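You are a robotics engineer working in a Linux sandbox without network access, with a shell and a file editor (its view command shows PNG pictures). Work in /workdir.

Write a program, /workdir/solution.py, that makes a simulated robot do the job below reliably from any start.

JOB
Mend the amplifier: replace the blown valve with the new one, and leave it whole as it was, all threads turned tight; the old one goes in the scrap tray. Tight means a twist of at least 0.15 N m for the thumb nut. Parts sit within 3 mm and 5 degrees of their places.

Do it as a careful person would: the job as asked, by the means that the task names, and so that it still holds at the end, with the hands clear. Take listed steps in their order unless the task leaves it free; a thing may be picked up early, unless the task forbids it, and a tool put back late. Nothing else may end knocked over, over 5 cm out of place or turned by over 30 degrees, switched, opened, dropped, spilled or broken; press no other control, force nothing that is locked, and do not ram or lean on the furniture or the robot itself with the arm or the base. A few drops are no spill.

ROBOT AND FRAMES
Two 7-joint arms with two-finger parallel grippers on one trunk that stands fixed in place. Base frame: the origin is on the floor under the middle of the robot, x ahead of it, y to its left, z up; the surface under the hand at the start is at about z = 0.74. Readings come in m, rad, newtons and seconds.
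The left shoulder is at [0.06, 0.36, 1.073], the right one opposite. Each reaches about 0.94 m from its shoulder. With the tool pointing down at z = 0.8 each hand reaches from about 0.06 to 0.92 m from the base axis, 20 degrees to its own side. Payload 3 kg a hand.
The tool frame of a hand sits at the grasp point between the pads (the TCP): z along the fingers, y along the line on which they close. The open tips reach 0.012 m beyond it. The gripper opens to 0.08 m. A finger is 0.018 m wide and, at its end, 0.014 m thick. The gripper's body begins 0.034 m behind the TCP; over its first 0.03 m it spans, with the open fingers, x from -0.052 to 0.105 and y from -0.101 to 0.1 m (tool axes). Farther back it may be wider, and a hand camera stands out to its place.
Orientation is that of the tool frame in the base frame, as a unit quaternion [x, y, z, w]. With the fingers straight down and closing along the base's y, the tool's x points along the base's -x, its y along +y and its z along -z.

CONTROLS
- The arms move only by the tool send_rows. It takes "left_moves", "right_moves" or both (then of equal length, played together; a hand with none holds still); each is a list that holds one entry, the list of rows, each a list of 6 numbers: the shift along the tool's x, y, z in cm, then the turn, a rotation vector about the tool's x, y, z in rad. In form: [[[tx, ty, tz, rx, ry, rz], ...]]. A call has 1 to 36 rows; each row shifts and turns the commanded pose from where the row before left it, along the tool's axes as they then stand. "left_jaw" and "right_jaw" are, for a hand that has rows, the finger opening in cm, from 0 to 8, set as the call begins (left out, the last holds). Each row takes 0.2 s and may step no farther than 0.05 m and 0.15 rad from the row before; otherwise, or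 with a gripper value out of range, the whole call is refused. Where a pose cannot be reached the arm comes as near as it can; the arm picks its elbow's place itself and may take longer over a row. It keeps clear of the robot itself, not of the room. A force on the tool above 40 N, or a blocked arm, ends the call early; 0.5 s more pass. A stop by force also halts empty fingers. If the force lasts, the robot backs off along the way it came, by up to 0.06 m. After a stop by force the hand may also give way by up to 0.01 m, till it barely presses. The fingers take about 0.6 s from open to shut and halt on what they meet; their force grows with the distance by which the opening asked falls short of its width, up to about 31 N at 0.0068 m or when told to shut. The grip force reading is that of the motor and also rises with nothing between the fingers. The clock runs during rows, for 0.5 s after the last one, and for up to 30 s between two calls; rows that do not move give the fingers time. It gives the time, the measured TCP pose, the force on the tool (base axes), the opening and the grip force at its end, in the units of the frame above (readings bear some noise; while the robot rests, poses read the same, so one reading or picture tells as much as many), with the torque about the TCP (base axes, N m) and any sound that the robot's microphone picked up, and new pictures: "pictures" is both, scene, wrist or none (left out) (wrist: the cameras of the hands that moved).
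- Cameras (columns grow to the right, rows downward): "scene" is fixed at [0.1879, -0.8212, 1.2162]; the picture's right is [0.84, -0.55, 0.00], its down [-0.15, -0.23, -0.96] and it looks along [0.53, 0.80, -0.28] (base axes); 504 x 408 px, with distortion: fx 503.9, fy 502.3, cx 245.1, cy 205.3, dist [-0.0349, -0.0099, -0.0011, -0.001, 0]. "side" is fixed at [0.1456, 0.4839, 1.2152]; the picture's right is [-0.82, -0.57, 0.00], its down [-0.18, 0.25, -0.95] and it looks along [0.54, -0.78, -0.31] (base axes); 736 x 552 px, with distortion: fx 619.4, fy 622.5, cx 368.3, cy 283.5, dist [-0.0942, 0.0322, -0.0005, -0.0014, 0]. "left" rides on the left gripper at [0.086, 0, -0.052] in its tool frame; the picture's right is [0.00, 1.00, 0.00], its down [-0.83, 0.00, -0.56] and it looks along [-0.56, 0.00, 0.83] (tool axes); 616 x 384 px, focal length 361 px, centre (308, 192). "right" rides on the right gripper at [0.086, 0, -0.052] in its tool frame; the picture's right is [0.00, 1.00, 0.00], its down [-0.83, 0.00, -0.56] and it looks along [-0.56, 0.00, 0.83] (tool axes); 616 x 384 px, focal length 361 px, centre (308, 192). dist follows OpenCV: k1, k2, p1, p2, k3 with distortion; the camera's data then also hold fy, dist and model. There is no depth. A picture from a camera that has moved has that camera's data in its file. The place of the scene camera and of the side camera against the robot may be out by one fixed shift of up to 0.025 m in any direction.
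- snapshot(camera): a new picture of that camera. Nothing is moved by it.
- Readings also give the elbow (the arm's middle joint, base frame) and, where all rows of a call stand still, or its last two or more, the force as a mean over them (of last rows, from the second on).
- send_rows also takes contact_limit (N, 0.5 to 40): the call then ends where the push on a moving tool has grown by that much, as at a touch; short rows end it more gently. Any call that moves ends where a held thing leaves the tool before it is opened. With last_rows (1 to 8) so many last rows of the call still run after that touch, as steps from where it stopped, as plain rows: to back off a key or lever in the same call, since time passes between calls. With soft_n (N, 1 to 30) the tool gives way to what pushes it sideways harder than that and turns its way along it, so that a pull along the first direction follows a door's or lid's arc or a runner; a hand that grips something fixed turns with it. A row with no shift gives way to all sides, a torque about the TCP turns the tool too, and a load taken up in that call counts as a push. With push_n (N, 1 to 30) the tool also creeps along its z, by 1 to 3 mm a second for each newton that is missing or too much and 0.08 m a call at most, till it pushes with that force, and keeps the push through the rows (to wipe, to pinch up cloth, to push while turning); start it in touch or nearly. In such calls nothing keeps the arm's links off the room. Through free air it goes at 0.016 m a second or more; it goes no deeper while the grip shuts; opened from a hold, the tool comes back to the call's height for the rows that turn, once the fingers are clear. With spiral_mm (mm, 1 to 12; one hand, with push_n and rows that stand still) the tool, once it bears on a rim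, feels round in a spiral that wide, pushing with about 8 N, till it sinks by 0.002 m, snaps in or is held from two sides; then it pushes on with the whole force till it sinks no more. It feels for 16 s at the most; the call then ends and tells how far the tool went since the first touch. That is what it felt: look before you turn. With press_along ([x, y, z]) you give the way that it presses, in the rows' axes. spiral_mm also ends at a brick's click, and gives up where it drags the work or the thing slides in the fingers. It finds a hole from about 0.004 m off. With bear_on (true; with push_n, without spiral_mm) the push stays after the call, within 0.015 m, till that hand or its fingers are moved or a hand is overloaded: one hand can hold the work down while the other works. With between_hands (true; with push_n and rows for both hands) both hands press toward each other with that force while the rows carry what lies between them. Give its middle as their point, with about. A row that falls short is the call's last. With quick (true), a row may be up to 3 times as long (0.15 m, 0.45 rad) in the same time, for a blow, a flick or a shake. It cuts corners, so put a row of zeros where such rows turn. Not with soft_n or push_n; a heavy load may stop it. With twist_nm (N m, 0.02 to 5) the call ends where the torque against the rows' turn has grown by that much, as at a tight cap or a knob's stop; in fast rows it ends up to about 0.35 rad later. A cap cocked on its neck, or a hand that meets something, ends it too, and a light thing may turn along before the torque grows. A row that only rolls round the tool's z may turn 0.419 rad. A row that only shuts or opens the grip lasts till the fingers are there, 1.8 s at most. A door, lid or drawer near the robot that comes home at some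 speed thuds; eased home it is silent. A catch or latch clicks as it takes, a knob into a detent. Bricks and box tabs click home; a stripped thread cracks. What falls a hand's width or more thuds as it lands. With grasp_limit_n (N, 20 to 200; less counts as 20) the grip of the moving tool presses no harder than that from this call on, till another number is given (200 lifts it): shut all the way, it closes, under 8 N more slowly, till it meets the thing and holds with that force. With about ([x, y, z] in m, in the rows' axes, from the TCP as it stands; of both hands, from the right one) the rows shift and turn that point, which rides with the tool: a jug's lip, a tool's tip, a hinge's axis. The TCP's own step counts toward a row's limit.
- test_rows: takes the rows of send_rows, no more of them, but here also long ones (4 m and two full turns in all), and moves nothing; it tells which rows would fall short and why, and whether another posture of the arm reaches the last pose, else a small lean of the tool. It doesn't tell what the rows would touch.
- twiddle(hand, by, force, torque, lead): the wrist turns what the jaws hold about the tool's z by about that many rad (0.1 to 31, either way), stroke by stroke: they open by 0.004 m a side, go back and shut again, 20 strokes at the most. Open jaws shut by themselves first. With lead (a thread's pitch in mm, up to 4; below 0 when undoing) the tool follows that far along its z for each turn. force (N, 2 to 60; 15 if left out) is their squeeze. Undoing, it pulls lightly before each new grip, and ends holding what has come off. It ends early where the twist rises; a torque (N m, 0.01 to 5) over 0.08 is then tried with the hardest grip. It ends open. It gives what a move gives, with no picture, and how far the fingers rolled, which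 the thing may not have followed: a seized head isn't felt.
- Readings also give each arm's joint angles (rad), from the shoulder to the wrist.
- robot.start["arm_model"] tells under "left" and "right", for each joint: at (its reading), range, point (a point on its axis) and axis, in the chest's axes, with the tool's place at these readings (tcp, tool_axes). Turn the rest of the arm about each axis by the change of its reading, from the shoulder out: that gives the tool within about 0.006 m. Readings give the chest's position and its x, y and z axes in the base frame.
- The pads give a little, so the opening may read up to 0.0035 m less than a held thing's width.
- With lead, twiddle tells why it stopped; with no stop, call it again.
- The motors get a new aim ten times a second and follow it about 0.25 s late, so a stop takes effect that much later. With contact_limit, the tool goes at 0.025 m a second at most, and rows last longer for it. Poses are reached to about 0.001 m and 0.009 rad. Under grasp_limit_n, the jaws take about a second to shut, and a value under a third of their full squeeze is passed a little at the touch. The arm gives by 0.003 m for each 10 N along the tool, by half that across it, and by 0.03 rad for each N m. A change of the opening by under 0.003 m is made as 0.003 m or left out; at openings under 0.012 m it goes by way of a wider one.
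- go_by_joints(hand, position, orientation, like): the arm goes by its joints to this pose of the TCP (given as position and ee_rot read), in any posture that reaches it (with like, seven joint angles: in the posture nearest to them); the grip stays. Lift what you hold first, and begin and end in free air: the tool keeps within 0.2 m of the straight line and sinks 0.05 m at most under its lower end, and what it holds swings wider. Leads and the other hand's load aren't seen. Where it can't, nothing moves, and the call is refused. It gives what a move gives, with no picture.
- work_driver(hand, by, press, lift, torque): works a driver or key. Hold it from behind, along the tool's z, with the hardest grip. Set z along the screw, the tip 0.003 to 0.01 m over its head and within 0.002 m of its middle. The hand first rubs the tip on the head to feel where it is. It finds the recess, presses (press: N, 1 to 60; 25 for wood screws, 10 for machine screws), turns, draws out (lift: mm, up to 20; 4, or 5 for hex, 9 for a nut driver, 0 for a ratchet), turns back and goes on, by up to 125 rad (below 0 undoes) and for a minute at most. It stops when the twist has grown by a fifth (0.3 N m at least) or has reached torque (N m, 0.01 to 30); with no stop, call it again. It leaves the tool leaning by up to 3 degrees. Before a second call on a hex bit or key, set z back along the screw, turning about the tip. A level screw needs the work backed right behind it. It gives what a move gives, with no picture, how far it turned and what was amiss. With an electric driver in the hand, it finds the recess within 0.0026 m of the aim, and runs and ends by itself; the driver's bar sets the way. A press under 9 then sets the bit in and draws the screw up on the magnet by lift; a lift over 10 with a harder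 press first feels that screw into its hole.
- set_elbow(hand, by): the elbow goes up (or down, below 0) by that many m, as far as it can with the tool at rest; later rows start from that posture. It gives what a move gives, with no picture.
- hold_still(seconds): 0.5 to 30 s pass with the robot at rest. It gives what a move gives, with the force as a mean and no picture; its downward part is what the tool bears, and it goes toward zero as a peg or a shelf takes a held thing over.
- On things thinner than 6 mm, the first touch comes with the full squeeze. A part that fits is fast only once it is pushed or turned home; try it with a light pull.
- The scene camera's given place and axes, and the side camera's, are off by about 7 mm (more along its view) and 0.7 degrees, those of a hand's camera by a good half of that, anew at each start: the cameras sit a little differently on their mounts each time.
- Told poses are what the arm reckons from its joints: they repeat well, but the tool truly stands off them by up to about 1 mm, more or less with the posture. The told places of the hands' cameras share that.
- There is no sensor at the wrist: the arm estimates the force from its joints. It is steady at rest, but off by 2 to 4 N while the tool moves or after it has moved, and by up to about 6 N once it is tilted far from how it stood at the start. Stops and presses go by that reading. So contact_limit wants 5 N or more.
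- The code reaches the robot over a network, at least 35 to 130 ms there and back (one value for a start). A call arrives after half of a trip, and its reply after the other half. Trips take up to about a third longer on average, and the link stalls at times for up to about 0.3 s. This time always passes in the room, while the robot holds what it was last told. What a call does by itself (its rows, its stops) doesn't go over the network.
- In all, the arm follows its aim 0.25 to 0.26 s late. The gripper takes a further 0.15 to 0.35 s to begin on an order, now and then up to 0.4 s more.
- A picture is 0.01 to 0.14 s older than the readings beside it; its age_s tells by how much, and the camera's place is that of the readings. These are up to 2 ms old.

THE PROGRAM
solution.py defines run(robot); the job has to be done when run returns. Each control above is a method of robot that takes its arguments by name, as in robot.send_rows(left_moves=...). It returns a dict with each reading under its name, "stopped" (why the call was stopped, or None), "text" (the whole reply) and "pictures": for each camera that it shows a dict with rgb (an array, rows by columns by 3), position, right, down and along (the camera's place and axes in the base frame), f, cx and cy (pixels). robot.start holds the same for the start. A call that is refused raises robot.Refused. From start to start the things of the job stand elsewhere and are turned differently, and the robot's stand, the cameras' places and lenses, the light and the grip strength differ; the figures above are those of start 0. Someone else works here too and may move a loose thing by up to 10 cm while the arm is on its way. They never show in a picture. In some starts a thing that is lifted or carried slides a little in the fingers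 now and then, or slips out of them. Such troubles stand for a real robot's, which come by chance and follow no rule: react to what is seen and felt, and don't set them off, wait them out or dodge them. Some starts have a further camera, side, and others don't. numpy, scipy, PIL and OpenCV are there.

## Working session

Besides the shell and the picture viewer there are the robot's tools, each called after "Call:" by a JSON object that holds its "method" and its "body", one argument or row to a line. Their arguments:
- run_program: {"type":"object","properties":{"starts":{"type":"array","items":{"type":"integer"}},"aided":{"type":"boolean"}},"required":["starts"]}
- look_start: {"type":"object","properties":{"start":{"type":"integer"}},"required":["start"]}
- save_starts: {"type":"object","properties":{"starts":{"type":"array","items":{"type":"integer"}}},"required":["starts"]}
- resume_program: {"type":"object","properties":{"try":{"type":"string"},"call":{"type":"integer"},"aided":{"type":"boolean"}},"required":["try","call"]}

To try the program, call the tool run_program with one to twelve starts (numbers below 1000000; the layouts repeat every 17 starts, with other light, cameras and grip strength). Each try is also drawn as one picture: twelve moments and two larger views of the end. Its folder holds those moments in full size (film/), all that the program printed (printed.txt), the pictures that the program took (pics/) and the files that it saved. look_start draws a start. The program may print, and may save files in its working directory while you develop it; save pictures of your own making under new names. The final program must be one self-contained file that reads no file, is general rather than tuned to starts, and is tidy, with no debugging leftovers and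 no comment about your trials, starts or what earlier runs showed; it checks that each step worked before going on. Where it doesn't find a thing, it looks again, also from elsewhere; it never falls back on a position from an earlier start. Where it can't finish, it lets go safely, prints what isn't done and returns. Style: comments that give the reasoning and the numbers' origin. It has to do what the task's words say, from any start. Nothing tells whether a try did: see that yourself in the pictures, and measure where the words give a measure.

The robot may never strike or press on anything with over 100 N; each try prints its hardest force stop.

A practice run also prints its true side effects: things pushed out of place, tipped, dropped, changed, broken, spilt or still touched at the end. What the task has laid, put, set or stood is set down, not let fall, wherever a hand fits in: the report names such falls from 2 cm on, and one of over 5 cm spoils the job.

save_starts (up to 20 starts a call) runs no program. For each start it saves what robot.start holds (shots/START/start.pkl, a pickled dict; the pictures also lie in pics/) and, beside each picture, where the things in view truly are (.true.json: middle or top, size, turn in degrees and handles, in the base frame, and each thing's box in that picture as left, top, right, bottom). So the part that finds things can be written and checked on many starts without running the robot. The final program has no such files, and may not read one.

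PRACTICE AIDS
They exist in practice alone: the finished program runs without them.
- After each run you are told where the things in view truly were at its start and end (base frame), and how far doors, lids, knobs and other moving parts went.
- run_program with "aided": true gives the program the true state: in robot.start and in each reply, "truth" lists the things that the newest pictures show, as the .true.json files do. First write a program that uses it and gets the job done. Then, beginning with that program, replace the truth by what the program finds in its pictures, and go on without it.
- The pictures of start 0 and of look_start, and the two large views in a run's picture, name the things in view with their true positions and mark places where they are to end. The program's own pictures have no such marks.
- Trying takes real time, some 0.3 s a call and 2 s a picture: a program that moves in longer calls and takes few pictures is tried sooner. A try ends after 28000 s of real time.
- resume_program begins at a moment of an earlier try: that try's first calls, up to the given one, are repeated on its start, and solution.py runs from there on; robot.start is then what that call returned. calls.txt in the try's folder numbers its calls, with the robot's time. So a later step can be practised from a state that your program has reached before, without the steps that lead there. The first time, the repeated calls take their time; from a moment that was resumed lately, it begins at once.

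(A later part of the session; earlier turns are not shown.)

```bash
cd /workdir && sed -n 420,860p main.py
```

```text
    @property
    def pose(self):
        return Pose(self.read("position"), Rotation.from_quat(self.read("ee_rot")).as_matrix())

    def call(self, control, **arguments):
        reply = getattr(self.robot, control)(**arguments)
        self.readings.update(reply)
        return reply

    def look(self, past_load=True):
        view = View(self.call("snapshot", camera=self.name)["pictures"][self.name], self.mount)
        half = self.read("opening") / 2
        for side in (1, -1):
            finger = itertools.product((-0.012, 0.012), (side * (half - 0.001), side * (half + 0.026)), (-0.03, 0.013))
            view.hide(self.pose(list(finger)))
        if self.load and past_load:
            view.hide((self.pose @ self.load.held)(self.load.solid))
        return view

    def distance(self, p):
        return apart(p, self.shoulder)

    def easy_yaw(self, p):
        """The tool's yaw at which the last joint stands about in its middle."""
        return math.atan2(p[1] - self.shoulder[1], p[0] - self.shoulder[0]) - self.side

    def send(self, rows, jaw=None, free=False, **options):
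        """Play rows; free says that nothing is touched, so the measured pose tells the aim."""
        if jaw is not None:
            options[f"{self.name}_jaw"] = 100 * jaw
        for first in range(0, len(rows), 36):
            batch, start = np.array(rows[first:first + 36], float), self.aim
            for row in batch:
                self.aim = self.aim.nudged(row * [0.01, 0.01, 0.01, 1, 1, 1])
            reply = self.call("send_rows", **{f"{self.name}_moves": [batch.tolist()]}, **options)
            pose, way = self.pose, self.aim.p - start.p
            if "row's line" in (reply["stopped"] or "") and way @ way > 1e-12:
                self.aim = Pose(start.p + way * (way @ (pose.p - start.p)) / (way @ way), self.aim.R)
            elif reply["stopped"] or "push_n" in options:
                self.aim = pose
            elif free:  # small differences are mostly the joints' friction, large ones a row that fell short
                shift, twist = self.aim.inv()(pose.p), self.aim.turn_to(pose)
                self.aim = self.aim.nudged(np.r_[shift * (1 if np.linalg.norm(shift) > 0.003 else 0.4),
                                                 twist * (1 if np.linalg.norm(twist) > 0.025 else 0.4)])
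            if self.load and self.read("opening") < self.load.width - 0.005:
                part, self.load = self.load, None
                part.pose = self.pose @ part.held
                raise Slipped(f"the {part.name} slipped out of the fingers")
            if reply["stopped"]:
                break
        return reply

    @staticmethod
    def line(start, goal, step):
        twist, way = start.turn_to(goal), goal.p - start.p
        n = max(1, math.ceil(max(np.linalg.norm(way) / step, np.linalg.norm(twist) / 0.145)))
        return [np.r_[100 * way @ start.R @ turn(twist * i / n) / n, twist / n] for i in range(n)]

    @staticmethod
    def rolls(angle):
        n = math.ceil(abs(angle) / 0.41)
        return [[0, 0, 0, 0, 0, angle / n] for _ in range(n)]

    def routes(self, goal, step):
        """Ways to a pose; an upright tool may turn either way round, the wrist's easier way first."""
        start, change = self.aim, wrap(goal.yaw - self.aim.yaw)
        if abs(change) < 0.3 or max(start.tilt, goal.tilt) > 0.3:
            yield self.line(start, goal, step)
        if max(start.tilt, goal.tilt) > 0.3:
            return
        swing = self.easy_yaw(goal.p) - self.easy_yaw(start.p)
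        wrist = self.read("joint angles")[6] - WRIST_MIDDLE
        most = min(2.5, 0.14 * np.linalg.norm(goal.p - start.p) / step)
        for angle in sorted(change + 2 * PI * np.arange(-1, 2), key=lambda a: abs(wrist + self.side * (a - swing)))[:2]:
            rest = angle - np.clip(angle, -most, most)
            yield self.rolls(-rest) + self.line(start @ Pose(R=rz(-rest)), goal, step)
            yield self.line(start, goal @ Pose(R=rz(rest)), step) + self.rolls(-rest)

    def in_reach(self, rows):
        rows = np.array(rows[:36], float).tolist()
        return "every row is in reach" in self.robot.test_rows(**{f"{self.name}_moves": [rows]})["text"]

    def move(self, goal, step=0.045, jaw=None, exact=False):
        """Go through free air and make sure of arriving; exact takes out the last half millimetre."""
        routes = list(itertools.islice(self.routes(goal, step), 5))
        rows = next((r for r in routes if len(r) < 3 or self.in_reach(r)), routes[0])
        stopped = self.send(rows, jaw, free=True)["stopped"]
        for _ in range(3):
            off, askew = np.linalg.norm(goal.p - self.pose.p), np.linalg.norm(self.pose.turn_to(goal))
            if stopped or off < (0.0005 if exact else 0.003) and askew < (0.005 if exact else 0.03):
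                break
            if exact:
                self.aim = self.pose
            stopped = self.send(next(self.routes(goal, step)), free=True)["stopped"]
        if stopped or np.linalg.norm(goal.p - self.pose.p) > 0.004 or np.linalg.norm(self.pose.turn_to(goal)) > 0.05:
            raise Trouble(f"the {self.name} hand did not get to {goal.p.round(3)}: {stopped or 'out of reach'}")

    def travel(self, goal, jaw=None, exact=False):
        """Up, across over the tallest thing (the cage's handle, 0.2 m) with 2 cm to spare, and down."""
        safe = BENCH + 0.22 + (self.load.hang if self.load else 0.012)
        if apart(goal.p, self.aim.p) > 0.02 or np.linalg.norm(self.aim.turn_to(goal)) > 0.2:
            if self.aim.p[2] < safe - 0.004:
                self.move(self.aim.level(safe), 0.03)
            self.move(goal.level(max(safe, goal.p[2])), jaw=jaw)
            if goal.p[2] >= safe and not exact:
                return
        if goal.p[2] < self.aim.p[2] - 0.005 and goal.p[2] < safe:
            if self.lower(goal, step=0.01, limit=10) > 0.005:
                self.move(self.aim.level(safe), 0.02)
                raise Trouble(f"something is in the way at {goal.p.round(3)}")
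        self.move(goal, 0.02, jaw, exact)

    def lower(self, goal, beyond=0.0, step=0.002, limit=6):
        """Go down to a pose, or by beyond past it, till a touch; tells how far above it that ends.

        The force reading wanders by some 4 N in motion, so an early stop is tried once more.
        """
        for _ in range(2):
            stopped = self.send(self.line(self.aim, goal.raised(-beyond), step), contact_limit=limit)["stopped"]
            if not stopped or self.pose.p[2] - goal.p[2] < 0.003:
                break
            self.send(self.line(self.aim, self.aim.raised(0.002), step))
        return self.pose.p[2] - goal.p[2]

    def shift(self, height):
        return self.send(self.line(self.aim, self.aim.raised(height), 0.002))

    def push(self, force, seconds=2.0, **options):
        return self.send([[0] * 6] * round(seconds / 0.2), push_n=force, **options)

    def grip(self, opening):
        self.send([[0] * 6], opening)
        return self.read("opening")

    def let_go(self, opening):
        self.load = None
        self.grip(opening)


# The gripper as boxes in the tool's frame: body, camera and plug, wrist, and the joint behind it.
GRIPPER = np.array([[(-0.028, -0.102, -0.10), (0.028, 0.102, -0.034)],
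                    [(-0.052, -0.035, -0.11), (0.110, 0.035, -0.065)],
                    [(-0.050, -0.050, -0.20), (0.050, 0.050, -0.100)],
                    [(-0.110, -0.110, -0.27), (0.110, 0.110, -0.170)]])


def clearance(pose, opening, points):
    """How far the gripper, with its fingers this wide, stays from the points."""
    fingers = np.array([[(-0.01, y - 0.008, -0.034), (0.01, y + 0.008, 0.012)]
                        for y in (-opening / 2 - 0.008, opening / 2 + 0.008)])
    local = pose.inv()(points)
    gaps = [np.maximum(np.maximum(low - local, local - high), 0) for low, high in [*GRIPPER, *fingers]]
    return min(np.linalg.norm(gap, axis=1).min() for gap in gaps)


# ---------------------------------------------------------------------------- the job

class Part:
    """A thing of the job: how it looks, how it is gripped, and where it is."""

    def __init__(self, name, face, solid, grip=0.0, width=0.0, yaws=(), edges=None):
        self.name, self.face, self.solid = name, face, solid
        self.grip, self.width, self.yaws = grip, width, yaws  # the TCP's height over the foot; yaws to grip at
        self.jaw = min(width + 0.02, 0.08)
        self.hang = max(grip, 0.012)
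        self.edges = edges or face.edges
        self.pose = None  # where it stands
        self.seat = None  # where it belongs, in the amplifier's frame
        self.spot = None  # where it waits
        self.hand = None
        self.held = None  # its pose in the tool's frame


def nut(name):
    return Part(name, NUT, block(0.025, 0.025, 0.014), NUT.height, 0.024, np.arange(12) * PI / 6)


def valve(name):
    # The glass has flats 22.5 degrees apart; gripped across two of them it does not twist.
    # On a diagonal the gripper clears the studs, and no stud hides the valve from the camera.
    return Part(name, None, block(0.03, 0.03, 0.092), 0.075, 0.0275, np.radians([45, -45, 135, -135]), valve_edges)


AMPLIFIER = np.vstack([block(0.16, 0.24, CHASSIS_TOP, (0.037, 0)), block(0.065, 0.18, 0.133, (0.077, 0)),
                       block(0.006, 0.006, 0.158), *(block(0.006, 0.006, 0.185, (0, y)) for y in (-STUD_Y, STUD_Y))])


class Job:
    def __init__(self, robot):
        readings = dict(robot.start)
        self.hands = [Hand(robot, readings, name) for name in ("left", "right")]
        self.cage_nuts = [nut("right cage nut"), nut("left cage nut")]
        self.retainer_nut = nut("retainer's nut")
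        self.cage = Part("cage", CAGE, np.vstack([block(0.066, 0.236, 0.125), block(0.014, 0.066, 0.149)]),
                         0.140, 0.014, (PI / 2, -PI / 2), held_cage_edges)
        self.retainer = Part("retainer", RETAINER, block(0.034, 0.132, 0.008), 0.0125, 0.034, (PI / 2, -PI / 2))
        self.old, self.good, self.spare = valve("blown valve"), valve("good valve"), valve("new valve")
        self.tray = Part("scrap tray", TRAY, block(0.13, 0.11, 0.035))
        self.nuts = [*self.cage_nuts, self.retainer_nut]
        self.parts = [*self.nuts, self.cage, self.retainer, self.old, self.good, self.spare, self.tray]
        for part, y, z in ((self.cage_nuts[0], -STUD_Y, CAGE_TOP), (self.cage_nuts[1], STUD_Y, CAGE_TOP),
                           (self.cage, 0, CHASSIS_TOP), (self.retainer, 0, RETAINER_SEAT),
                           (self.retainer_nut, 0, RETAINER_SEAT + RETAINER.height),
                           (self.old, -SOCKET_Y, VALVE_SEAT), (self.good, SOCKET_Y, VALVE_SEAT)):
            part.seat = Pose((0, y, z))
        self.amp = None
        self.X, self.Y = np.meshgrid(np.arange(0.2, 0.9, 0.005), np.arange(-0.7, 0.7, 0.005), indexing="ij")
        self.bare = np.zeros(self.X.shape, bool)

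    # -- hands

    def use(self, hand):
        """One hand works at a time; the other waits out at its side."""
        for other in self.hands:
            if other is not hand and apart(other.pose.p, other.rest.p) > 0.02:
                other.travel(other.rest)
        return hand

    def hand_for(self, *places):
        """Of the hands whose camera has been measured, the one that has to stretch least."""
        ready = [hand for hand in self.hands if hand.amp]
        return self.use(min(ready, key=lambda hand: max(hand.distance(p) for p in places)))

    def obstacles(self, *but):
        return np.vstack([self.amp(AMPLIFIER)] + [p.pose(p.solid) for p in self.parts if p.pose and p not in but])

    def grip_yaw(self, hand, part, *poses):
        """The yaw against the part that keeps the gripper clear at these poses, and the wrist at ease."""
        points = self.obstacles(part, *self.beneath(part))

        def merit(yaw):
            grips = [pose @ tool((0, 0, part.grip), yaw) for pose in poses if pose]
            gap = min(clearance(grip, part.jaw, points) for grip in grips)
            strain = max(abs(wrap(grip.yaw - hand.easy_yaw(grip.p))) for grip in grips)
            return min(gap, 0.012) - 0.001 * strain - 0.01 * (strain > 2.6)

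        yaw = max(part.yaws, key=merit)
        if clearance(poses[0] @ tool((0, 0, part.grip), yaw), part.jaw, points) < 0.002:
            raise Trouble(f"there is no room for the gripper at the {part.name}")
        return yaw

    def beneath(self, part):
        return [self.cage, self.retainer] if part in self.nuts and part.pose.p[2] > BENCH + 0.1 else []

    # -- finding

    def survey(self):
        """Find the amplifier by its two cage nuts, the tray, the spare, and bare bench."""
        for hand in self.hands:
            hand.travel(hand.rest)
        best = {}
        for round_ in (((0.58, 0.17), (0.34, 0.2)), ((0.48, 0.0), (0.66, 0.3)), ((0.45, 0.45), (0.68, 0.1))):
            for hand in self.hands:
                for x, y in round_:
                    self.use(hand).travel(tool((x, y * hand.side, 1.17), 0), jaw=0.08)
                    view = hand.look()
                    self.bare |= bare_bench(view, self.X, self.Y)
                    middle = (x + 0.15, y * hand.side)
                    for key, found in (("amp", self.search_amp(view, middle, 0.35)),
                                       ("tray", [t for t in search(view, TRAY, at(middle, BENCH), 0.35) if t.score > 0.55]),
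                                       ("spare", search_spare(view, middle, 0.35))):
                        if found and (key not in best or found[0].score > best[key].score):
                            best[key] = found[0]
            if len(best) == 3:
                self.amp, self.tray.pose, self.spare.pose = best["amp"], best["tray"], best["spare"]
                return
        raise Trouble(f"found only {sorted(best)} of the amplifier, the tray and the spare")

    @staticmethod
    def amp_frame(a, b):
        """From the two cage nuts; the front is the side that faces the robot."""
        a, b = sorted((a, b), key=lambda p: p[1])
        return Pose(at((a + b) / 2, BENCH), rz(math.atan2(a[0] - b[0], b[1] - a[1])))

    def search_amp(self, view, centre, radius):
        found = []
        for a, b in itertools.combinations(search(view, NUT, at(centre, BENCH + CAGE_TOP), radius, count=8), 2):
            amp = self.amp_frame(a.p, b.p)
            plate = amp(np.c_[outline(0.03, 0.15), np.full(180, CAGE_TOP)])
            amp.score = a.score + b.score
            if abs(apart(a.p, b.p) - 2 * STUD_Y) < 0.012 and view.sample(dark_grey(view), view.project(plate)).mean() > 0.4:
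                found.append(amp)
        return sorted(found, key=lambda pose: -pose.score)

    def calibrate(self, hand):
        """Measure how the camera sits on the hand, and with that where the studs are.

        The camera is some 4 mm and 0.4 degrees off its told place, a nut's hole forgives 1 mm.
        Seen with the hand rolled to all sides, a nut stays put only with the true mounting.
        """
        top = BENCH + CAGE_TOP + NUT.height
        tops = np.array([at(self.amp(part.seat.p), top) for part in self.cage_nuts])
        yaw, middle, sightings = self.amp.yaw, tops.mean(0), []

        def sight(pose):
            hand.travel(pose, jaw=0.08)
            view = hand.look()
            for i, p in enumerate(tops):
                for found in search(view, NUT, p - NUT.height * UP, 0.02, count=1):
                    if found.support > 0.7:
                        sightings.append((view, i, view.project(found(NUT.height * UP))))

        def misses(x):
            out = [x[:3] / 0.004, x[3:6] / 0.006]
            for view, i, pixel in sightings:
                view.camera = view.told.nudged(x[:6])
                out.append((view.project(at(x[6 + 2 * i:], top)) - pixel) / 0.5)
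            return np.concatenate(out)

        def solve():
            x = least_squares(misses, np.r_[hand.mount, tops[:, :2].ravel()], x_scale=0.001, loss="soft_l1").x
            hand.mount, tops[:, :2] = x[:6], x[6:].reshape(2, 2)
            return np.median(abs(misses(x)[6:])) * 0.5

        self.use(hand)
        for swing, distance in ((0, 0.26), (0.8, 0.26), (-0.8, 0.26), (0, 0.18)):
            sight(watching(middle, yaw + swing, distance))
        if len(sightings) < 4:
            raise Trouble("the cage's nuts are not where they were seen")
        solve()
        for p in tops.copy():
            if hand.distance(p) < REACH:
                for swing in (-2.1, -0.7, 0.7, 2.1):
                    sight(tool(p + 0.045 * UP, hand.easy_yaw(p) + swing))
        if solve() > 1 or abs(apart(*tops) - 2 * STUD_Y) > 0.003:
            raise Trouble(f"the {hand.name} camera's pictures of the nuts do not agree")
        hand.amp = self.amp = self.amp_frame(*tops)

    def plan_spots(self):
        """A place on bare bench for each part that comes off, within its hand's reach."""
        for part in (self.cage, self.retainer, *self.nuts):
            part.spot = self.free_spot(part)

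    def free_spot(self, part):
        X, Y, hand = self.X, self.Y, part.hand
        room = cv2.distanceTransform(self.bare.astype(np.uint8), cv2.DIST_L2, 5) * 0.005
        for other in self.parts:
            spot = other.spot if other is not part else None
            if spot:
                # The gripper's body, 0.1 m to each side, passes over low things but not over the cage.
                keep = 0.1 if self.cage in (other, part) else 0.015
                for p in spot(other.solid[other.solid[:, 2] == 0]):
                    room = np.minimum(room, np.hypot(X - p[0], Y - p[1]) - keep)
        stretch = np.hypot(X - hand.shoulder[0], Y - hand.shoulder[1])
        best = -np.inf, None
        for yaw in self.amp.yaw + (np.arange(-2, 3) * PI / 4 if part.face.period else np.zeros(1)):
            foot = np.round(Pose(R=rz(yaw))(part.solid)[:, :2] / 0.005).astype(int) + 30
            kernel = np.zeros((61, 61), np.uint8)
            kernel[tuple(foot.T)] = 1
            margin = cv2.erode(room.astype(np.float32), kernel, borderValue=0)
            merit = np.minimum(margin, 0.035) - 0.03 * np.hypot(X - self.amp.p[0], Y - self.amp.p[1]) - 0.002 * abs(yaw)
            merit[(margin < 0.008) | (stretch > REACH - 0.03) | (stretch < 0.3)] = -np.inf
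            i = np.unravel_index(merit.argmax(), merit.shape)
            if merit[i] > best[0]:
                best = merit[i], Pose((X[i], Y[i], BENCH), rz(yaw))
        if best[1] is None:
            raise Trouble(f"there is no room for the {part.name}")
        return best[1]

    def sight(self, view, part, radius):
        """The part's pose in a picture, within radius of where it was, or None."""
        was = part.pose
        if part is self.spare and was.p[2] < BENCH + 0.03:
            found = [Pose(pose.p, was.R) for pose in search_spare(view, was.p, radius)]
        elif not part.face:
            found = [f for f in [upright_valve(view, was)] if f.support > 0.4]
        else:
            found = [f for f in search(view, part.face, was.p, radius) if not self.is_other_nut(part, f)]
            if part.face.period:  # a half turn looks the same
                found = [f.turned(wrap(f.yaw - was.yaw, PI) + was.yaw - f.yaw) for f in found]
        return found[0] if found else None

    def watch(self, hand, target, yaw, distance):
        """A picture of the target from this far, or from as much farther as keeps the gripper clear."""
        points, slant = self.obstacles(), 0.36 if hand.load else 0.59  # a load covers the picture's lower half
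        while clearance(watching(target, yaw, distance, slant), 0.08, points) < 0.02:
            distance += 0.02
        hand.travel(watching(target, yaw, distance, slant), jaw=None if hand.load else 0.08)
        return hand.look()

    def locate(self, hand, part, yaw):
        """Look where the part was; failing that from higher up, and then from other sides."""
        top = part.pose(part.solid.max(0) * UP)
        for swing, distance, radius in ((0, 0.33, 0.04), (0, 0.4, 0.16), (1.2, 0.4, 0.2), (-1.2, 0.4, 0.2), (0, 0.45, 0.3)):
            try:
                view = self.watch(hand, top, yaw + swing, distance)
            except Slipped:
                raise
            except Trouble:
                continue
            found = self.sight(view, part, radius)
            if found:
                part.pose = found
                return
        raise Trouble(f"the {part.name} is not to be found")

    def find_fallen(self, hand, part):
        """Find a part that has slipped, at whatever height it came to rest, from three sides."""
        was, part.pose = part.pose, None
        hand.grip(0.08)
        hand.move(hand.aim.raised(0.03), 0.015)
        for distance, radius in ((0.33, 0.08), (0.42, 0.25)):
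            views = [self.watch(hand, at(was.p, BENCH + 0.05), hand.easy_yaw(was.p) + swing, distance)
                     for swing in (0, 0.9, -0.9)]
            guesses = []
            for z in np.arange(BENCH, was.p[2] + 0.005, 0.008):
                if part.face:
                    guesses += [pose for view in views for pose in search(view, part.face, at(was.p, z), radius, 2)]
                else:
                    guesses.append(Pose(at(was.p, z)))
            edges = part.face.edges if part.face else part.edges
            found = [fit(views, edges, guess, (0.005, 0.005, 0.005, 0.05, 0.05, 0.05), reaches=(8, 5, 3, 2))
                     for guess in guesses]
            found = [f for f in found if f.support > 0.55 and not self.is_other_nut(part, f)]
            if found:
                pose = max(found, key=lambda f: f.support)
                period = part.face.period if part.face else 0
                # Three views give the height to 2 mm; what it may lie on gives it exactly.
                floors = BENCH + np.array([0, TRAY_FLOOR, CHASSIS_TOP, CAGE_TOP, part.seat.p[2]])
                floor = floors[abs(floors - pose.p[2]).argmin()]
                z = floor if abs(floor - pose.p[2]) < 0.003 else pose.p[2]
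                part.pose = Pose(at(pose.p, z), rz(was.yaw + (wrap(pose.yaw - was.yaw, period) if period else 0)))
                return
        raise Trouble(f"the {part.name} fell and is not to be found")

    def is_other_nut(self, part, pose):
        return part in self.nuts and any(n is not part and apart(pose.p, n.pose.p) < 0.015 for n in self.nuts)

    # -- taking and putting

    def carry(self, hand, part, take, put, goal=None):
        """Take a part and put it somewhere; if it slips on the way, find it and go on from there."""
        for _ in range(4):
            try:
                take()
                return put()
            except Slipped:
                self.find_fallen(hand, part)

                def take():
                    self.fetch(hand, part, goal)
```

```bash
cd /workdir && sed -n 860,1300p main.py
```

```text
                    self.fetch(hand, part, goal)
        raise Trouble(f"the {part.name} keeps slipping")

    def close_on(self, hand, part, yaw):
        """From just above the part: go down, shut the fingers, and tell whether they hold it."""
        grip = part.pose @ tool((0, 0, part.grip), yaw)
        hand.move(grip.level(hand.aim.p[2]), jaw=part.jaw, exact=True)
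        if hand.lower(grip, step=0.008, limit=8) < 0.003 and abs(hand.grip(0) - part.width) < 0.003:
            self.take_hold(hand, part)
            return True
        hand.grip(part.jaw)
        hand.move(hand.aim.raised(0.05), 0.015)
        return False

    def take_hold(self, hand, part):
        """Note how the part sits in the fingers while it still stands upright."""
        view = hand.look()
        # The pads have drawn it to their middle and squared it; only its place along them is open.
        local = hand.pose.inv() @ part.pose
        local.p[1] = 0
        pose = fit([view], part.edges, hand.pose, (0.003, 0.001, 0, 0, 0, 0.02), local, (12, 6, 3, 2))
        part.held = hand.pose.inv() @ pose
        part.first_held, part.first_seen = part.held, self.seen_in_hand(view, hand, part)
        hand.load, part.pose = part, None

    @staticmethod
    def seen_in_hand(view, hand, part, starts=((0, 0, 0),)):
        fits = [fit([view], part.edges, hand.pose.nudged(np.array([x, 0, z, 0, pitch, 0])),
                    (0.003, 0.0005, 0.003, 0.01, 0.08, 0.01), part.held, (6, 3, 2)) for x, z, pitch in starts]
        best = max(fits, key=lambda pose: pose.support)
        pose = hand.pose.inv() @ best
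        pose.support = best.support
        return pose

    def check_hold(self, hand, part):
        """Look whether the part has slid since it was taken; the model's own errors cancel out."""
        view = hand.look(past_load=False)
        seen = self.seen_in_hand(view, hand, part)
        if seen.support < 0.85 * part.first_seen.support:
            steps = np.arange(-2, 3)
            seen = self.seen_in_hand(view, hand, part, list(itertools.product(0.003 * steps, 0.003 * steps, 0.1 * steps)))
        part.held = seen @ part.first_seen.inv() @ part.first_held

    def fetch(self, hand, part, goal=None):
        """Pick a part up from wherever it stands, in a grip that also suits its goal."""
        for _ in range(5):
            yaw = self.grip_yaw(hand, part, part.pose, goal)
            self.locate(hand, part, part.pose.yaw + yaw)
            if part is self.spare:
                self.read_mark(hand, part)
            yaw = self.grip_yaw(hand, part, part.pose, goal)
            above = part.solid[:, 2].max() + 0.04
            hand.travel(part.pose @ tool((0, 0, above), yaw), jaw=part.jaw)
            found = self.sight(hand.look(), part, 0.012)
            if found:  # or else it has been moved meanwhile
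                part.pose = found
                if self.close_on(hand, part, yaw):
                    return self.lift(hand, part)
        raise Trouble(f"could not pick up the {part.name}")

    @staticmethod
    def lift(hand, part):
        """Straight up, slowly while it may still be on its stud or in its hole."""
        hand.move(hand.aim.raised(0.02), 0.005)
        if part.clear > 0.03:
            hand.move(hand.aim.raised(part.clear - 0.02), 0.02)

    def set_down(self, hand, part):
        """Stand the held part on its spot."""
        for _ in range(3):
            spot = part.spot
            if not part.face.period:
                part.pose = spot
                yaw = self.grip_yaw(hand, part, spot)
                part.pose = None
                spot = spot.turned(yaw - (spot @ part.held.inv()).yaw + spot.yaw)
            elif abs(wrap((spot @ part.held.inv()).yaw - hand.easy_yaw(spot.p))) > 2.4:
                spot = spot.turned(PI)
            hand.travel((spot @ part.held.inv()).raised(0.03))
            self.check_hold(hand, part)
            goal = spot @ part.held.inv()
            hand.move(goal.raised(0.015), 0.01)
            if hand.lower(goal, 0.008) < 0.006:
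                self.release(hand, part, spot)
                return
            hand.move(hand.aim.raised(0.03), 0.01)  # something lies there
            self.bare &= np.hypot(self.X - spot.p[0], self.Y - spot.p[1]) > 0.04
            part.spot = self.free_spot(part)
        raise Trouble(f"could not set the {part.name} down")

    @staticmethod
    def release(hand, part, pose):
        hand.let_go(part.jaw)
        part.pose = pose
        hand.move(hand.aim.raised(0.045), 0.015)

    def bring_over_seat(self, hand, part, height):
        """Hold the part this high over its seat; gives the tool's pose with the part seated."""
        seat = hand.amp @ part.seat
        if part in self.nuts:
            seat = seat.turned(hand.easy_yaw(seat.p) - (seat @ part.held.inv()).yaw)
        hand.travel((seat @ part.held.inv()).raised(max(height + 0.01, part.clear)))
        self.check_hold(hand, part)
        goal = seat @ part.held.inv()
        if part.clear > height + 0.01:
            hand.move(goal.raised(part.clear))
            hand.lower(goal.raised(height + 0.004), step=0.01, limit=8)
            self.check_hold(hand, part)
            goal = seat @ part.held.inv()
        hand.move(goal.raised(height), 0.01, exact=True)
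        return goal

    # -- threads

    @staticmethod
    def stroke(hand, part, axis, z, way):
        """One turn of the wrist on a nut whose top is at z, doing it up (way 1) or undoing it (-1)."""
        hand.let_go(0.037)
        hand.send(hand.line(hand.aim, tool(at(axis, z), hand.aim.yaw), 0.005), free=True)
        # The left arm's last joint counts the other way round.
        wind = -hand.side * (WRIST_MIDDLE - hand.read("joint angles")[6]) - way * STROKE / 2
        hand.send(hand.rolls(wind) or [[0] * 6], free=True)
        if abs(hand.grip(0) - part.width) > 0.003:
            raise Slipped(f"the {part.name} is not between the fingers")

    @staticmethod
    def twist(hand, way, follow=True):
        half = hand.rolls(way * STROKE / 2)
        travel = way * STROKE / (2 * PI) * PITCH * follow
        if hand.send(half + [[0, 0, 100 * travel, 0, 0, 0]] + half)["stopped"]:
            raise Trouble("the hand met something while it turned a nut")
        return travel

    @staticmethod
    def comes_away(hand):
        """Pull by 3 mm, which is 10 N on a nut that its thread holds."""
        z = hand.pose.p[2]
        hand.shift(0.003)
        if hand.pose.p[2] - z < 0.0013:
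            hand.shift(-0.003)
            return False
        hand.shift(0.002)
        if hand.pose.p[2] - z > 0.003:
            return True
        hand.shift(-0.005)
        return False

    def undo_nut(self, part):
        hand = self.use(part.hand)
        self.carry(hand, part, lambda: self.unscrew(hand, part), lambda: self.set_down(hand, part))

    def unscrew(self, hand, part):
        seat = hand.amp @ part.seat
        hand.travel(tool(seat((0, 0, NUT.height + 0.045)), hand.easy_yaw(seat.p)), jaw=0.044, exact=True)
        found = self.sight(hand.look(), part, 0.01)
        if not found:
            raise Trouble(f"the {part.name} is not on its stud")
        z = seat.p[2] + NUT.height
        if hand.lower(tool(at(seat.p, z), hand.aim.yaw), step=0.008, limit=8) > 0.003:
            raise Trouble(f"the fingers do not get round the {part.name}")
        for count in range(16):
            self.stroke(hand, part, seat.p, z, -1)
            z = min(z - self.twist(hand, -1), seat.p[2] + NUT.height + THREAD + 0.0005)
            if count * STROKE > 0.6 * THREAD / PITCH * 2 * PI and self.comes_away(hand):
                part.pose = Pose(at(seat.p, hand.pose.p[2] - NUT.height))
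                self.take_hold(hand, part)
                return self.lift(hand, part)
        raise Trouble(f"the {part.name} does not come off")

    def do_up_nut(self, part):
        hand = self.use(part.hand)
        self.carry(hand, part, lambda: self.fetch(hand, part), lambda: self.screw_on(hand, part))

    def screw_on(self, hand, part):
        seat = hand.amp @ part.seat
        for _ in range(4):
            goal = self.bring_over_seat(hand, part, 0.014)
            high = hand.lower(goal.raised(THREAD), 0.003, step=0.001)
            if high > 0.002:  # it stands on the stud's tip
                hand.push(6, spiral_mm=3)
                high = hand.pose.p[2] - goal.p[2] - THREAD
            if abs(high) < 0.002:
                break
            hand.move(hand.aim.raised(0.012), 0.005)
        else:
            raise Trouble(f"the {part.name} does not go onto its stud")
        low = seat.p[2] + NUT.height
        z, caught = low + THREAD, False
        part.pose = seat
        for _ in range(4):
            self.stroke(hand, part, seat.p, z, 1)
            hand.shift(-0.0015)  # some 5 N, to make the thread catch
            travel = self.twist(hand, 1)
            hand.shift(0.0015)
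            caught = not self.comes_away(hand)
            if caught:
                z -= travel
                break
            hand.shift(-0.005)
        if not caught:
            raise Trouble(f"the thread of the {part.name} does not catch")
        # The rest of the thread and one stroke more: on the seated nut the pads slide at about
        # 0.23 N m, so that stroke leaves it tight and cannot strip it.
        for _ in range(math.ceil(THREAD / PITCH * 2 * PI / STROKE)):
            self.stroke(hand, part, seat.p, z, 1)
            z = max(z - self.twist(hand, 1, z > low + 0.0005), low)
        for _ in range(4):
            hand.let_go(0.037)
            hand.move(tool(at(seat.p, low), hand.easy_yaw(seat.p)))
            reply = hand.call("twiddle", hand=hand.name, by=2, force=15, torque=0.2, lead=1000 * PITCH)
            hand.aim = hand.pose
            if "twist" in (reply["stopped"] or ""):
                self.release(hand, part, seat)
                return
            self.stroke(hand, part, seat.p, low, 1)
            self.twist(hand, 1, False)
        self.release(hand, part, seat)
        raise Trouble(f"the {part.name} does not get tight")

    # -- cage and retainer

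    def lift_off(self, part):
        hand = self.use(part.hand)
        self.carry(hand, part, lambda: self.take_off_seat(hand, part), lambda: self.set_down(hand, part))

    def take_off_seat(self, hand, part):
        part.pose = hand.amp @ part.seat
        yaw = self.grip_yaw(hand, part, part.pose)
        for _ in range(3):
            hand.travel(part.pose @ tool((0, 0, part.solid[:, 2].max() + 0.04), yaw), jaw=part.jaw)
            if self.close_on(hand, part, yaw):
                return self.lift(hand, part)
        raise Trouble(f"could not take hold of the {part.name}")

    def put_back(self, part):
        hand = self.use(part.hand)
        seat = hand.amp @ part.seat
        self.carry(hand, part, lambda: self.fetch(hand, part, seat), lambda: self.lay_on_seat(hand, part), seat)

    def lay_on_seat(self, hand, part):
        for _ in range(4):
            goal = self.bring_over_seat(hand, part, 0.014)
            high = hand.lower(goal, 0.005)
            if high > 0.003:  # it rests on the tip of a stud
                hand.push(6, spiral_mm=3)
                high = hand.lower(Pose(at(hand.aim.p, goal.p[2]), hand.aim.R), 0.005)
            if high < 0.003:
                self.release(hand, part, hand.amp @ part.seat)
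                return
            hand.move(hand.aim.raised(0.015), 0.005)
        raise Trouble(f"the {part.name} does not go down onto its seat")

    # -- valves

    def pick_blown(self):
        """The leaflet says that the valve with the white top is the blown one."""
        hand = self.hand_for(self.amp.p)
        for swing in (0, 0.5, -0.5):
            view = self.watch(hand, hand.amp((0, 0, VALVE_SEAT + DOME[2])), hand.amp.yaw + swing, 0.2)
            light = [dome_light(view, hand.amp @ part.seat) for part in (self.old, self.good)]
            if max(light) > 1.6 * min(light):
                if light[1] > light[0]:
                    self.old.seat, self.good.seat = self.good.seat, self.old.seat
                self.old.pose, self.good.pose = hand.amp @ self.old.seat, hand.amp @ self.good.seat
                self.spare.seat = self.old.seat
                return
        raise Trouble("neither valve has a whiter top than the other")

    def pull_valve(self, hand, part, height):
        part.pose = Pose((hand.amp @ part.seat).p, part.pose.R)
        yaw = self.grip_yaw(hand, part, part.pose)
        for _ in range(3):
            hand.travel(part.pose @ tool((0, 0, 0.125), yaw), jaw=part.jaw)
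            if self.close_on(hand, part, yaw):
                z = hand.pose.p[2]
                hand.send(hand.line(hand.aim, hand.aim.raised(0.014), 0.002))
                if hand.pose.p[2] - z > 0.008:
                    hand.move(hand.aim.level(z + height), 0.008)
                    return
                self.release(hand, part, hand.amp @ part.seat)
        raise Trouble(f"the {part.name} does not come out")

    def laying_poses(self, hand):
        """Tool poses that have the old valve aslant with its foot on the tray's floor, the best first.

        The gripper is too thick to lay it flat. At 58 degrees its body still clears the rim, and
        the valve's middle is only 15 mm above where it will lie.
        """
        part, tray, points = self.old, self.tray.pose, self.obstacles(self.tray)
        outward = hand.easy_yaw(tray.p) + hand.side
        poses = []
        for lean, end, swing in itertools.product(np.radians([58, 45]), (0, PI), np.radians([0, 15, -15, 30, -30, 45, -45])):
            way = tray.yaw + end + swing
            pose = tool((0, 0, 0), way + PI, lean)
            middle = tray((0, 0, TRAY_FLOOR + 0.032 * math.cos(lean) + BASE_R * math.sin(lean))) + rz(way) @ [0.006, 0, 0]
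            pose.p = middle - pose(part.held((0, 0, 0.046)))
            merit = (min(clearance(pose, part.jaw, points), 0.025) + 0.03 * lean
                     - 0.004 * abs(swing) - 0.008 * abs(wrap(way - outward)))
            poses.append((merit, pose))
        return [pose for _, pose in sorted(poses, key=lambda x: -x[0])]

    def scrap_old(self):
        hand = self.hand_for(self.amp(self.old.seat.p), self.tray.pose.p)
        self.locate(hand, self.tray, 0)
        self.carry(hand, self.old, lambda: self.pull_valve(hand, self.old, 0.04), lambda: self.lay_in_tray(hand))

    def lay_in_tray(self, hand):
        self.check_hold(hand, self.old)
        self.locate(hand, self.tray, self.laying_poses(hand)[0].yaw)
        for pose in self.laying_poses(hand)[:8]:
            upright = tool(at(pose.p, BENCH + 0.3), pose.yaw)
            hand.travel(upright)
            if hand.in_reach(hand.line(hand.aim, pose.raised(0.14), 0.045) + hand.line(pose.raised(0.14), pose, 0.045)):
                break
        else:
            raise Trouble("the hand cannot lean over the tray")
        hand.move(pose.raised(0.14))
        hand.lower(pose.raised(0.015), step=0.01, limit=8)
        high = hand.lower(pose, 0.01)
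        if high > 0.008:
            raise Trouble("the blown valve does not get down to the tray's floor")
        hand.let_go(self.old.jaw)
        hand.move(hand.aim.raised(0.14), 0.025)
        hand.move(upright)
        self.locate(hand, self.tray, hand.easy_yaw(self.tray.pose.p))

    def read_mark(self, hand, part):
        """Give the valve's pose the yaw of its mark, read at last from straight in front of it."""
        base = part.pose((0, 0, 0.025))
        yaws = [hand.amp.yaw + swing for swing in (0, 1.3, -1.3, 2.6, -2.6)]
        while yaws:
            yaw = yaws.pop(0)
            view = self.watch(hand, base, yaw, 0.22)
            pose = upright_valve(view, part.pose)
            mark = mark_yaw(view, pose) if pose.support > 0.4 else None
            if mark is not None and abs(wrap(mark - yaw)) < 0.35:
                part.pose = Pose(pose.p, rz(mark))
                return
            if mark is not None and len(yaws) < 5:
                yaws[:1] = [mark] + yaws[:1]
        raise Trouble(f"the mark of the {part.name} is not to be seen")

    def plug_in(self, hand, part):
        for _ in range(4):
            goal = self.bring_over_seat(hand, part, 0.02)
            high = hand.lower(goal, 0.002)
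            if high > 0.005:  # the spigot stands on the socket
                hand.push(8, spiral_mm=4)
                high = hand.pose.p[2] - goal.p[2]
            if high < 0.005:
                for force in (12, 18, 24, 30, 30):
                    if "snap" in hand.push(force)["text"]:
                        hand.push(1, 1.0)
                        self.release(hand, part, hand.amp @ part.seat)
                        return
            hand.move(hand.aim.level(goal.p[2] + 0.022), 0.004)
        raise Trouble("the new valve does not go home")

    def fit_spare(self):
        part = self.spare
        hand = self.hand_for(self.amp(part.seat.p), part.pose.p)
        seat = hand.amp @ part.seat
        for take in (lambda: self.fetch(hand, part, seat), *[lambda: self.pull_valve(hand, part, 0.02)] * 2):
            self.carry(hand, part, take, lambda: self.plug_in(hand, part), seat)
            self.read_mark(hand, part)
            # The key lets it in up to 12 degrees askew; 5 are allowed.
            if abs(wrap(part.pose.yaw - hand.amp.yaw)) < math.radians(3):
                return
        raise Trouble("the new valve's mark does not face the front")

    # -- all of it

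    def prepare(self):
        self.survey()
        for hand in self.hands:
            if hand.distance(self.amp.p) < REACH + 0.01:
                self.calibrate(hand)
        ready = [hand for hand in self.hands if hand.amp]
        if not ready:
            raise Trouble("the amplifier is out of reach")
        for part in self.parts:
            if part.seat:
                part.pose = self.amp @ part.seat
                part.hand = next((hand for hand in ready if hand.distance(part.pose.p) < REACH), ready[-1])
            part.clear = 0.145 if part is self.cage else 0.025
        self.plan_spots()

    def steps(self):
        return [("find the parts", self.prepare),
                *((f"undo the {n.name}", lambda n=n: self.undo_nut(n)) for n in self.cage_nuts),
                ("lift off the cage", lambda: self.lift_off(self.cage)),
                ("undo the retainer's nut", lambda: self.undo_nut(self.retainer_nut)),
                ("lift off the retainer", lambda: self.lift_off(self.retainer)),
                ("tell which valve is blown", self.pick_blown),
                ("lay the blown valve in the tray", self.scrap_old),
                ("fit the new valve", self.fit_spare),
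                ("put the retainer back", lambda: self.put_back(self.retainer)),
                ("do up the retainer's nut", lambda: self.do_up_nut(self.retainer_nut)),
                ("put the cage back", lambda: self.put_back(self.cage)),
                *((f"do up the {n.name}", lambda n=n: self.do_up_nut(n)) for n in self.cage_nuts)]

    def stand_clear(self):
        for hand in self.hands:
            if not hand.load:
                hand.grip(0.05)
                hand.travel(hand.rest)


def run(robot):
    job = Job(robot)
    steps = job.steps()
    for i, (name, step) in enumerate(steps):
        try:
            step()
        except (Trouble, robot.Refused) as trouble:
            print(f"Stopped: {trouble}. Not done: {'; '.join(name for name, _ in steps[i:])}.")
            break
    else:
        print("The new valve is in, the old one in the tray, and the amplifier is closed and tight.")
    job.stand_clear()
```

```bash
cd /workdir && cat wrap.py ed.py rep.sh dev.py; ls; ls runs 2>/dev/null | head -50
```

```text
"""dev only: logs calls, saves pictures and truth"""
import sys,pickle,traceback,inspect,time,math
import numpy as np, cv2
import main
class Proxy:
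    def __init__(s,robot):
        s.r=robot; s.start=robot.start; s.Refused=robot.Refused; s.n=0; s.log=open('log.txt','w',buffering=1); s.job=None; s.truth=[]; s.t=0; s.calls=0; s.q=None
    def where(s):
        out=[]; f=sys._getframe(2)
        while f:
            if f.f_code.co_filename.endswith('main.py') and f.f_code.co_name not in('call','send','run','<lambda>','<genexpr>'): out.append(f.f_code.co_name)
            f=f.f_back
        return '>'.join(out[::-1])
    def __getattr__(s,name):
        def f(**kw):
            rep=getattr(s.r,name)(**kw); s.calls+=1; w=s.where()
            if name=='test_rows':
                if 'every row' not in rep['text']: print(f'#{s.calls} REACH',w,rep['text'][:200],file=s.log)
                return rep
            s.t=rep.get('t',s.t)
            if name=='snapshot':
                cam=kw['camera']; p=dict(rep['pictures'][cam]); s.truth=rep.get('truth') or []
                p['png']=cv2.imencode('.png',p.pop('rgb'))[1]; p['truth']=s.truth; p['where']=w; p['t']=s.t; p['call']=s.calls
                if cam in('left','right'):
                    h=[h for h in s.job.hands if h.name==cam][0]
                    p.update(tcp=h.pose.p,R=h.pose.R,opening=h.read('opening'),hand=cam,mount=h.mount,load=h.load and h.load.name,held=h.load and (h.load.held.p,h.load.held.R),amp=h.amp and (h.amp.p,h.amp.R))
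                fn=f"p{s.n:03d}_{cam}_{'-'.join(w.split('>')[:-1][-2:])}.pkl"; s.n+=1
                pickle.dump(p,open(fn,'wb')); print(f'#{s.calls} t={s.t:.0f} PIC {fn}',file=s.log)
                return rep
            h=kw.get('hand') or ('left' if 'left_moves' in kw else 'right'); g=lambda k:rep.get(f'{h}_{k}')
            P=main.Pose(g('position'),main.Rotation.from_quat(g('ee_rot')).as_matrix())
            ex=' | '.join(l for l in rep['text'].split('\n') if not l.startswith(('left','right','chest','t:','stops so')))
            ex=ex.replace("the force on the tool changed by as much as was asked; the commanded pose now lies on the row's line, as far along as the tool got",'touch')
            o=' '.join(f"{k.split('_')[-1] if 'jaw' in k else k}={round(v,2) if isinstance(v,float) else v}" for k,v in kw.items() if not k.endswith('moves') and k!='hand')
            print(f"#{s.calls} t={s.t:.0f} {h[0]} {w} {o or ''} p={g('position')} yaw={P.yaw:.3f} q7={g('joint angles')[6]:.2f} el={g('elbow')[2]:.2f} F={g('ft_force')} Tz={g('torque')[2]} o={g('opening')} g={g('finger_force')} {ex[:300]}",file=s.log)
            hh=[x for x in s.job.hands if x.name==h][0]; part=hh.load
            T=[t for t in rep.get('truth') or [] if part and t['name']==kind(part)]
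            if T:
                t=min(T,key=lambda t:np.linalg.norm(t['centre']-P.p)); q=P.inv()(np.array(t['centre']))*1e3; tilt=t['tilt']-math.degrees(P.tilt)
                if s.q is None or s.q[0] is not part.first_held: s.q=(part.first_held,q,tilt)
                elif np.linalg.norm(q-s.q[1])>2.2 or abs(tilt-s.q[2])>2.5:
                    print(f'    SLID {part.name} #{s.calls} {w[-40:]} z={P.p[2]:.3f} d={(q-s.q[1]).round(1).tolist()} tilt {s.q[2]:.0f}->{tilt:.0f} o={g("opening")}',file=s.log); s.q=(part.first_held,q,tilt)
            return rep
        return f
KIND={'nut':'thumb nut','cage':'valve cage','retainer':'valve retainer','blown valve':'blown valve','new valve':'valve','scrap tray':'scrap tray'}
def kind(part): return KIND['nut' if part.name.endswith('nut') else part.name]
def compare(px,part,pose):
    hz={'thumb nut':.007,'valve cage':.0745,'valve retainer':.004,'valve':.046,'blown valve':.046,'scrap tray':.0175}[kind(part)]
    c=pose((0,0,hz)); T=[t for t in px.truth if t['name']==kind(part)]
    out=f'{part.name} at {c.round(4).tolist()} yaw {math.degrees(pose.yaw):.1f} tilt {math.degrees(pose.tilt):.1f}'
    if T:
        t=min(T,key=lambda t:np.linalg.norm(t['centre']-c)); out+=f" ERR {((c-t['centre'])*1e3).round(1).tolist()} yaw {main.wrap(math.degrees(pose.yaw)-t['yaw']-90,360):.1f} truetilt {t['tilt']}"
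    return out
def attach(px):
    J=main.Job; say=lambda *a:print('   ',*a,file=px.log)
    def after(name,fn):
        if not hasattr(J,name): return
        raw=J.__dict__[name]; st=isinstance(raw,staticmethod); old=raw.__func__ if st else raw
        def new(*a,**k):
            r=old(*a,**k)
            try: fn(r,*(a if st else a[1:]),**k)
            except Exception: traceback.print_exc(file=px.log)
            return r
        setattr(J,name,staticmethod(new) if st else new)
    init=J.__init__
    def newinit(s,robot): px.job=s; init(s,robot)
    J.__init__=newinit
    after('sight',lambda r,view,part,*a,**k:say('SIGHT',compare(px,part,r) if r else f'{part.name} none; truth '+str([(t['centre'],t['tilt']) for t in px.truth if t['name']==kind(part)])))
    def held(tag):
        def f(r,hand,part,*a,**k):
            d=part.held@part.first_held.inv()
            say(tag,compare(px,part,hand.pose@part.held),f'sup0 {part.first_seen.support:.2f} slid',(d.p*1e3).round(1).tolist(),np.degrees(main.Pose().turn_to(d)).round(1).tolist())
        return f
    after('take_hold',held('HOLD')); after('check_hold',held('CHECK'))
    after('find_fallen',lambda r,hand,part:say('FALLEN',compare(px,part,part.pose)))
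    after('read_mark',lambda r,hand,part:say('MARK',compare(px,part,part.pose)))
    after('calibrate',lambda r,hand:say('CAL',hand.name,(hand.mount*1e3).round(1).tolist(),hand.amp.p.round(4).tolist(),round(math.degrees(hand.amp.yaw),2),[t['centre'] for t in px.truth if t['name']=='valve cage']))
    after('free_spot',lambda r,part,*a:say('SPOT',part.name,part.hand.name,r.p.round(3).tolist(),round(r.yaw,2)))
    oldinit=main.Trouble.__init__
    def tinit(s,*a): oldinit(s,*a); say('TROUBLE',*a)
    main.Trouble.__init__=tinit
def run(robot):
    px=Proxy(robot); attach(px); t0=time.process_time()
    try: main.run(px)
    except Exception: traceback.print_exc(file=px.log); print(traceback.format_exc()[-300:])
    print(f'cpu {time.process_time()-t0:.0f}',file=px.log)
    try:
        for c in('scene',): px.snapshot(camera=c)
    except Exception: pass
class Ed:
    def __init__(s,f='main.py'): s.f=f; s.s=open(f).read()
    def rep(s,a,b,n=1):
        assert s.s.count(a)==n,(a,s.s.count(a)); s.s=s.s.replace(a,b)
    def between(s,a,b,new):
        "replace from the start of a up to (not including) b"
        assert s.s.count(a)==1,(a,s.s.count(a)); i=s.s.index(a); j=s.s.index(b,i+len(a)); s.s=s.s[:i]+new+s.s[j:]
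    def save(s): compile(s.s,s.f,'exec'); open(s.f,'w').write(s.s)
#!/bin/bash
# rep.sh RUN : troubles of each start
for d in $(ls -d runs/$1_start* | sort -V); do echo "== ${d#runs/} $(grep -c '^#' $d/log.txt) calls"; grep -E "^    (TROUBLE|SLID|FALLEN|NOTE)|none;|REACH|passed its limit|crack|Error|heard: (thud|[^sp])" $d/log.txt | sed -E 's/ (yaw=|q7=|el=|Tz=|g=)[^ ]*//g; s/; the commanded.*//; s/ \(the readings.*//' | cut -c1-${2:-210} | head -${3:-14}; done
import pickle,glob,cv2,numpy as np
from main import *
import main
def load(f,mount=None):
    p=pickle.load(open(f,'rb'))
    if 'png' in p: p['rgb']=cv2.imdecode(p['png'],1)
    v=View(p,p.get('mount',np.zeros(6)) if mount is None else mount); v.truth=p.get('truth') or []; v.name=f; v.meta=p
    v.tool=Pose(p['tcp'],np.array(p['R'])) if 'R' in p and 'tcp' in p else None
    return v
def tr(v,name): return [t for t in v.truth if t['name']==name]
def crop(v,pose,edges,size=240,pad=12,text='',gamma=0.7):
    P,T=edges(pose.inv()(v.camera.p)); m=v.project(pose(P)); uv,n,w,seen=nearest_edges(v,pose(P),T@pose.R.T,2); e=((m-uv)*n).sum(1)
    ok=(m[:,0]>0)&(m[:,0]<616)&(m[:,1]>0)&(m[:,1]<384)
    if not ok.any(): return np.zeros((size,size,3),np.uint8)
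    c=(m[ok].min(0)+m[ok].max(0))/2; r=(m[ok].max(0)-m[ok].min(0)).max()/2+pad; k=size/2/r
    M=np.array([[k,0,size/2-k*c[0]],[0,k,size/2-k*c[1]]])
    im=cv2.warpAffine((255*(v.rgb/255)**gamma).astype(np.uint8)[:,:,::-1],M,(size,size),flags=cv2.INTER_CUBIC).copy()
    for q,ww,ee in zip(m,w,e):
        cv2.circle(im,tuple(np.round(np.clip(M@[*q,1],-1e4,1e4)).astype(int)),1,(0,255,0) if ww>0.3 and abs(ee)<1.2 else (0,0,255),-1)
    cv2.putText(im,text,(2,12),0,0.42,(255,255,0),1)
    return im
def grid(ims,cols,out='v/o.png'):
    ims=list(ims)
    while len(ims)%cols: ims.append(np.zeros_like(ims[0]))
    cv2.imwrite(out,np.vstack([np.hstack(ims[i:i+cols]) for i in range(0,len(ims),cols)]))
np.set_printoptions(precision=2,suppress=True,linewidth=200)
def masked(f):
    v=load(f); half=v.meta['opening']/2
    for side in (1,-1):
        v.hide(v.tool(list(itertools.product((-0.012,0.012),(side*(half-0.001),side*(half+0.026)),(-0.03,0.013)))))
    return v
__pycache__
dev.py
ed.py
exp_slip.py
geo.py
lib.py
main.py
motion.py
mount0.npy
pics
reach.py
rep.sh
runs
sheet.py
shots
solution.py
start0
summ.py
t1.py
t2.py
t3.py
t4.py
t5.py
t_cal.py
t_col.py
t_faces.py
t_free.py
t_m0.py
t_o.py
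t_sp.py
v
vision.py
wrap.py
002_start0
003_start0
004_start0
005_start0
006_start0
007_start0
008_start0
009_start0
010_start0
011_start0
012_start1
012_start10
012_start11
012_start12
012_start2
012_start3
012_start4
012_start5
012_start6
012_start7
012_start8
012_start9
013_start0
014_start0
015_start0
015_start10
015_start2
015_start5
016_start0
016_start10
016_start2
016_start5
017_start0
017_start1
017_start10
017_start3
017_start4
017_start6
018_start10
019_start0
019_start10
019_start2
020_start0
020_start1
020_start10
020_start2
020_start3
020_start4
020_start6
020_start7
```

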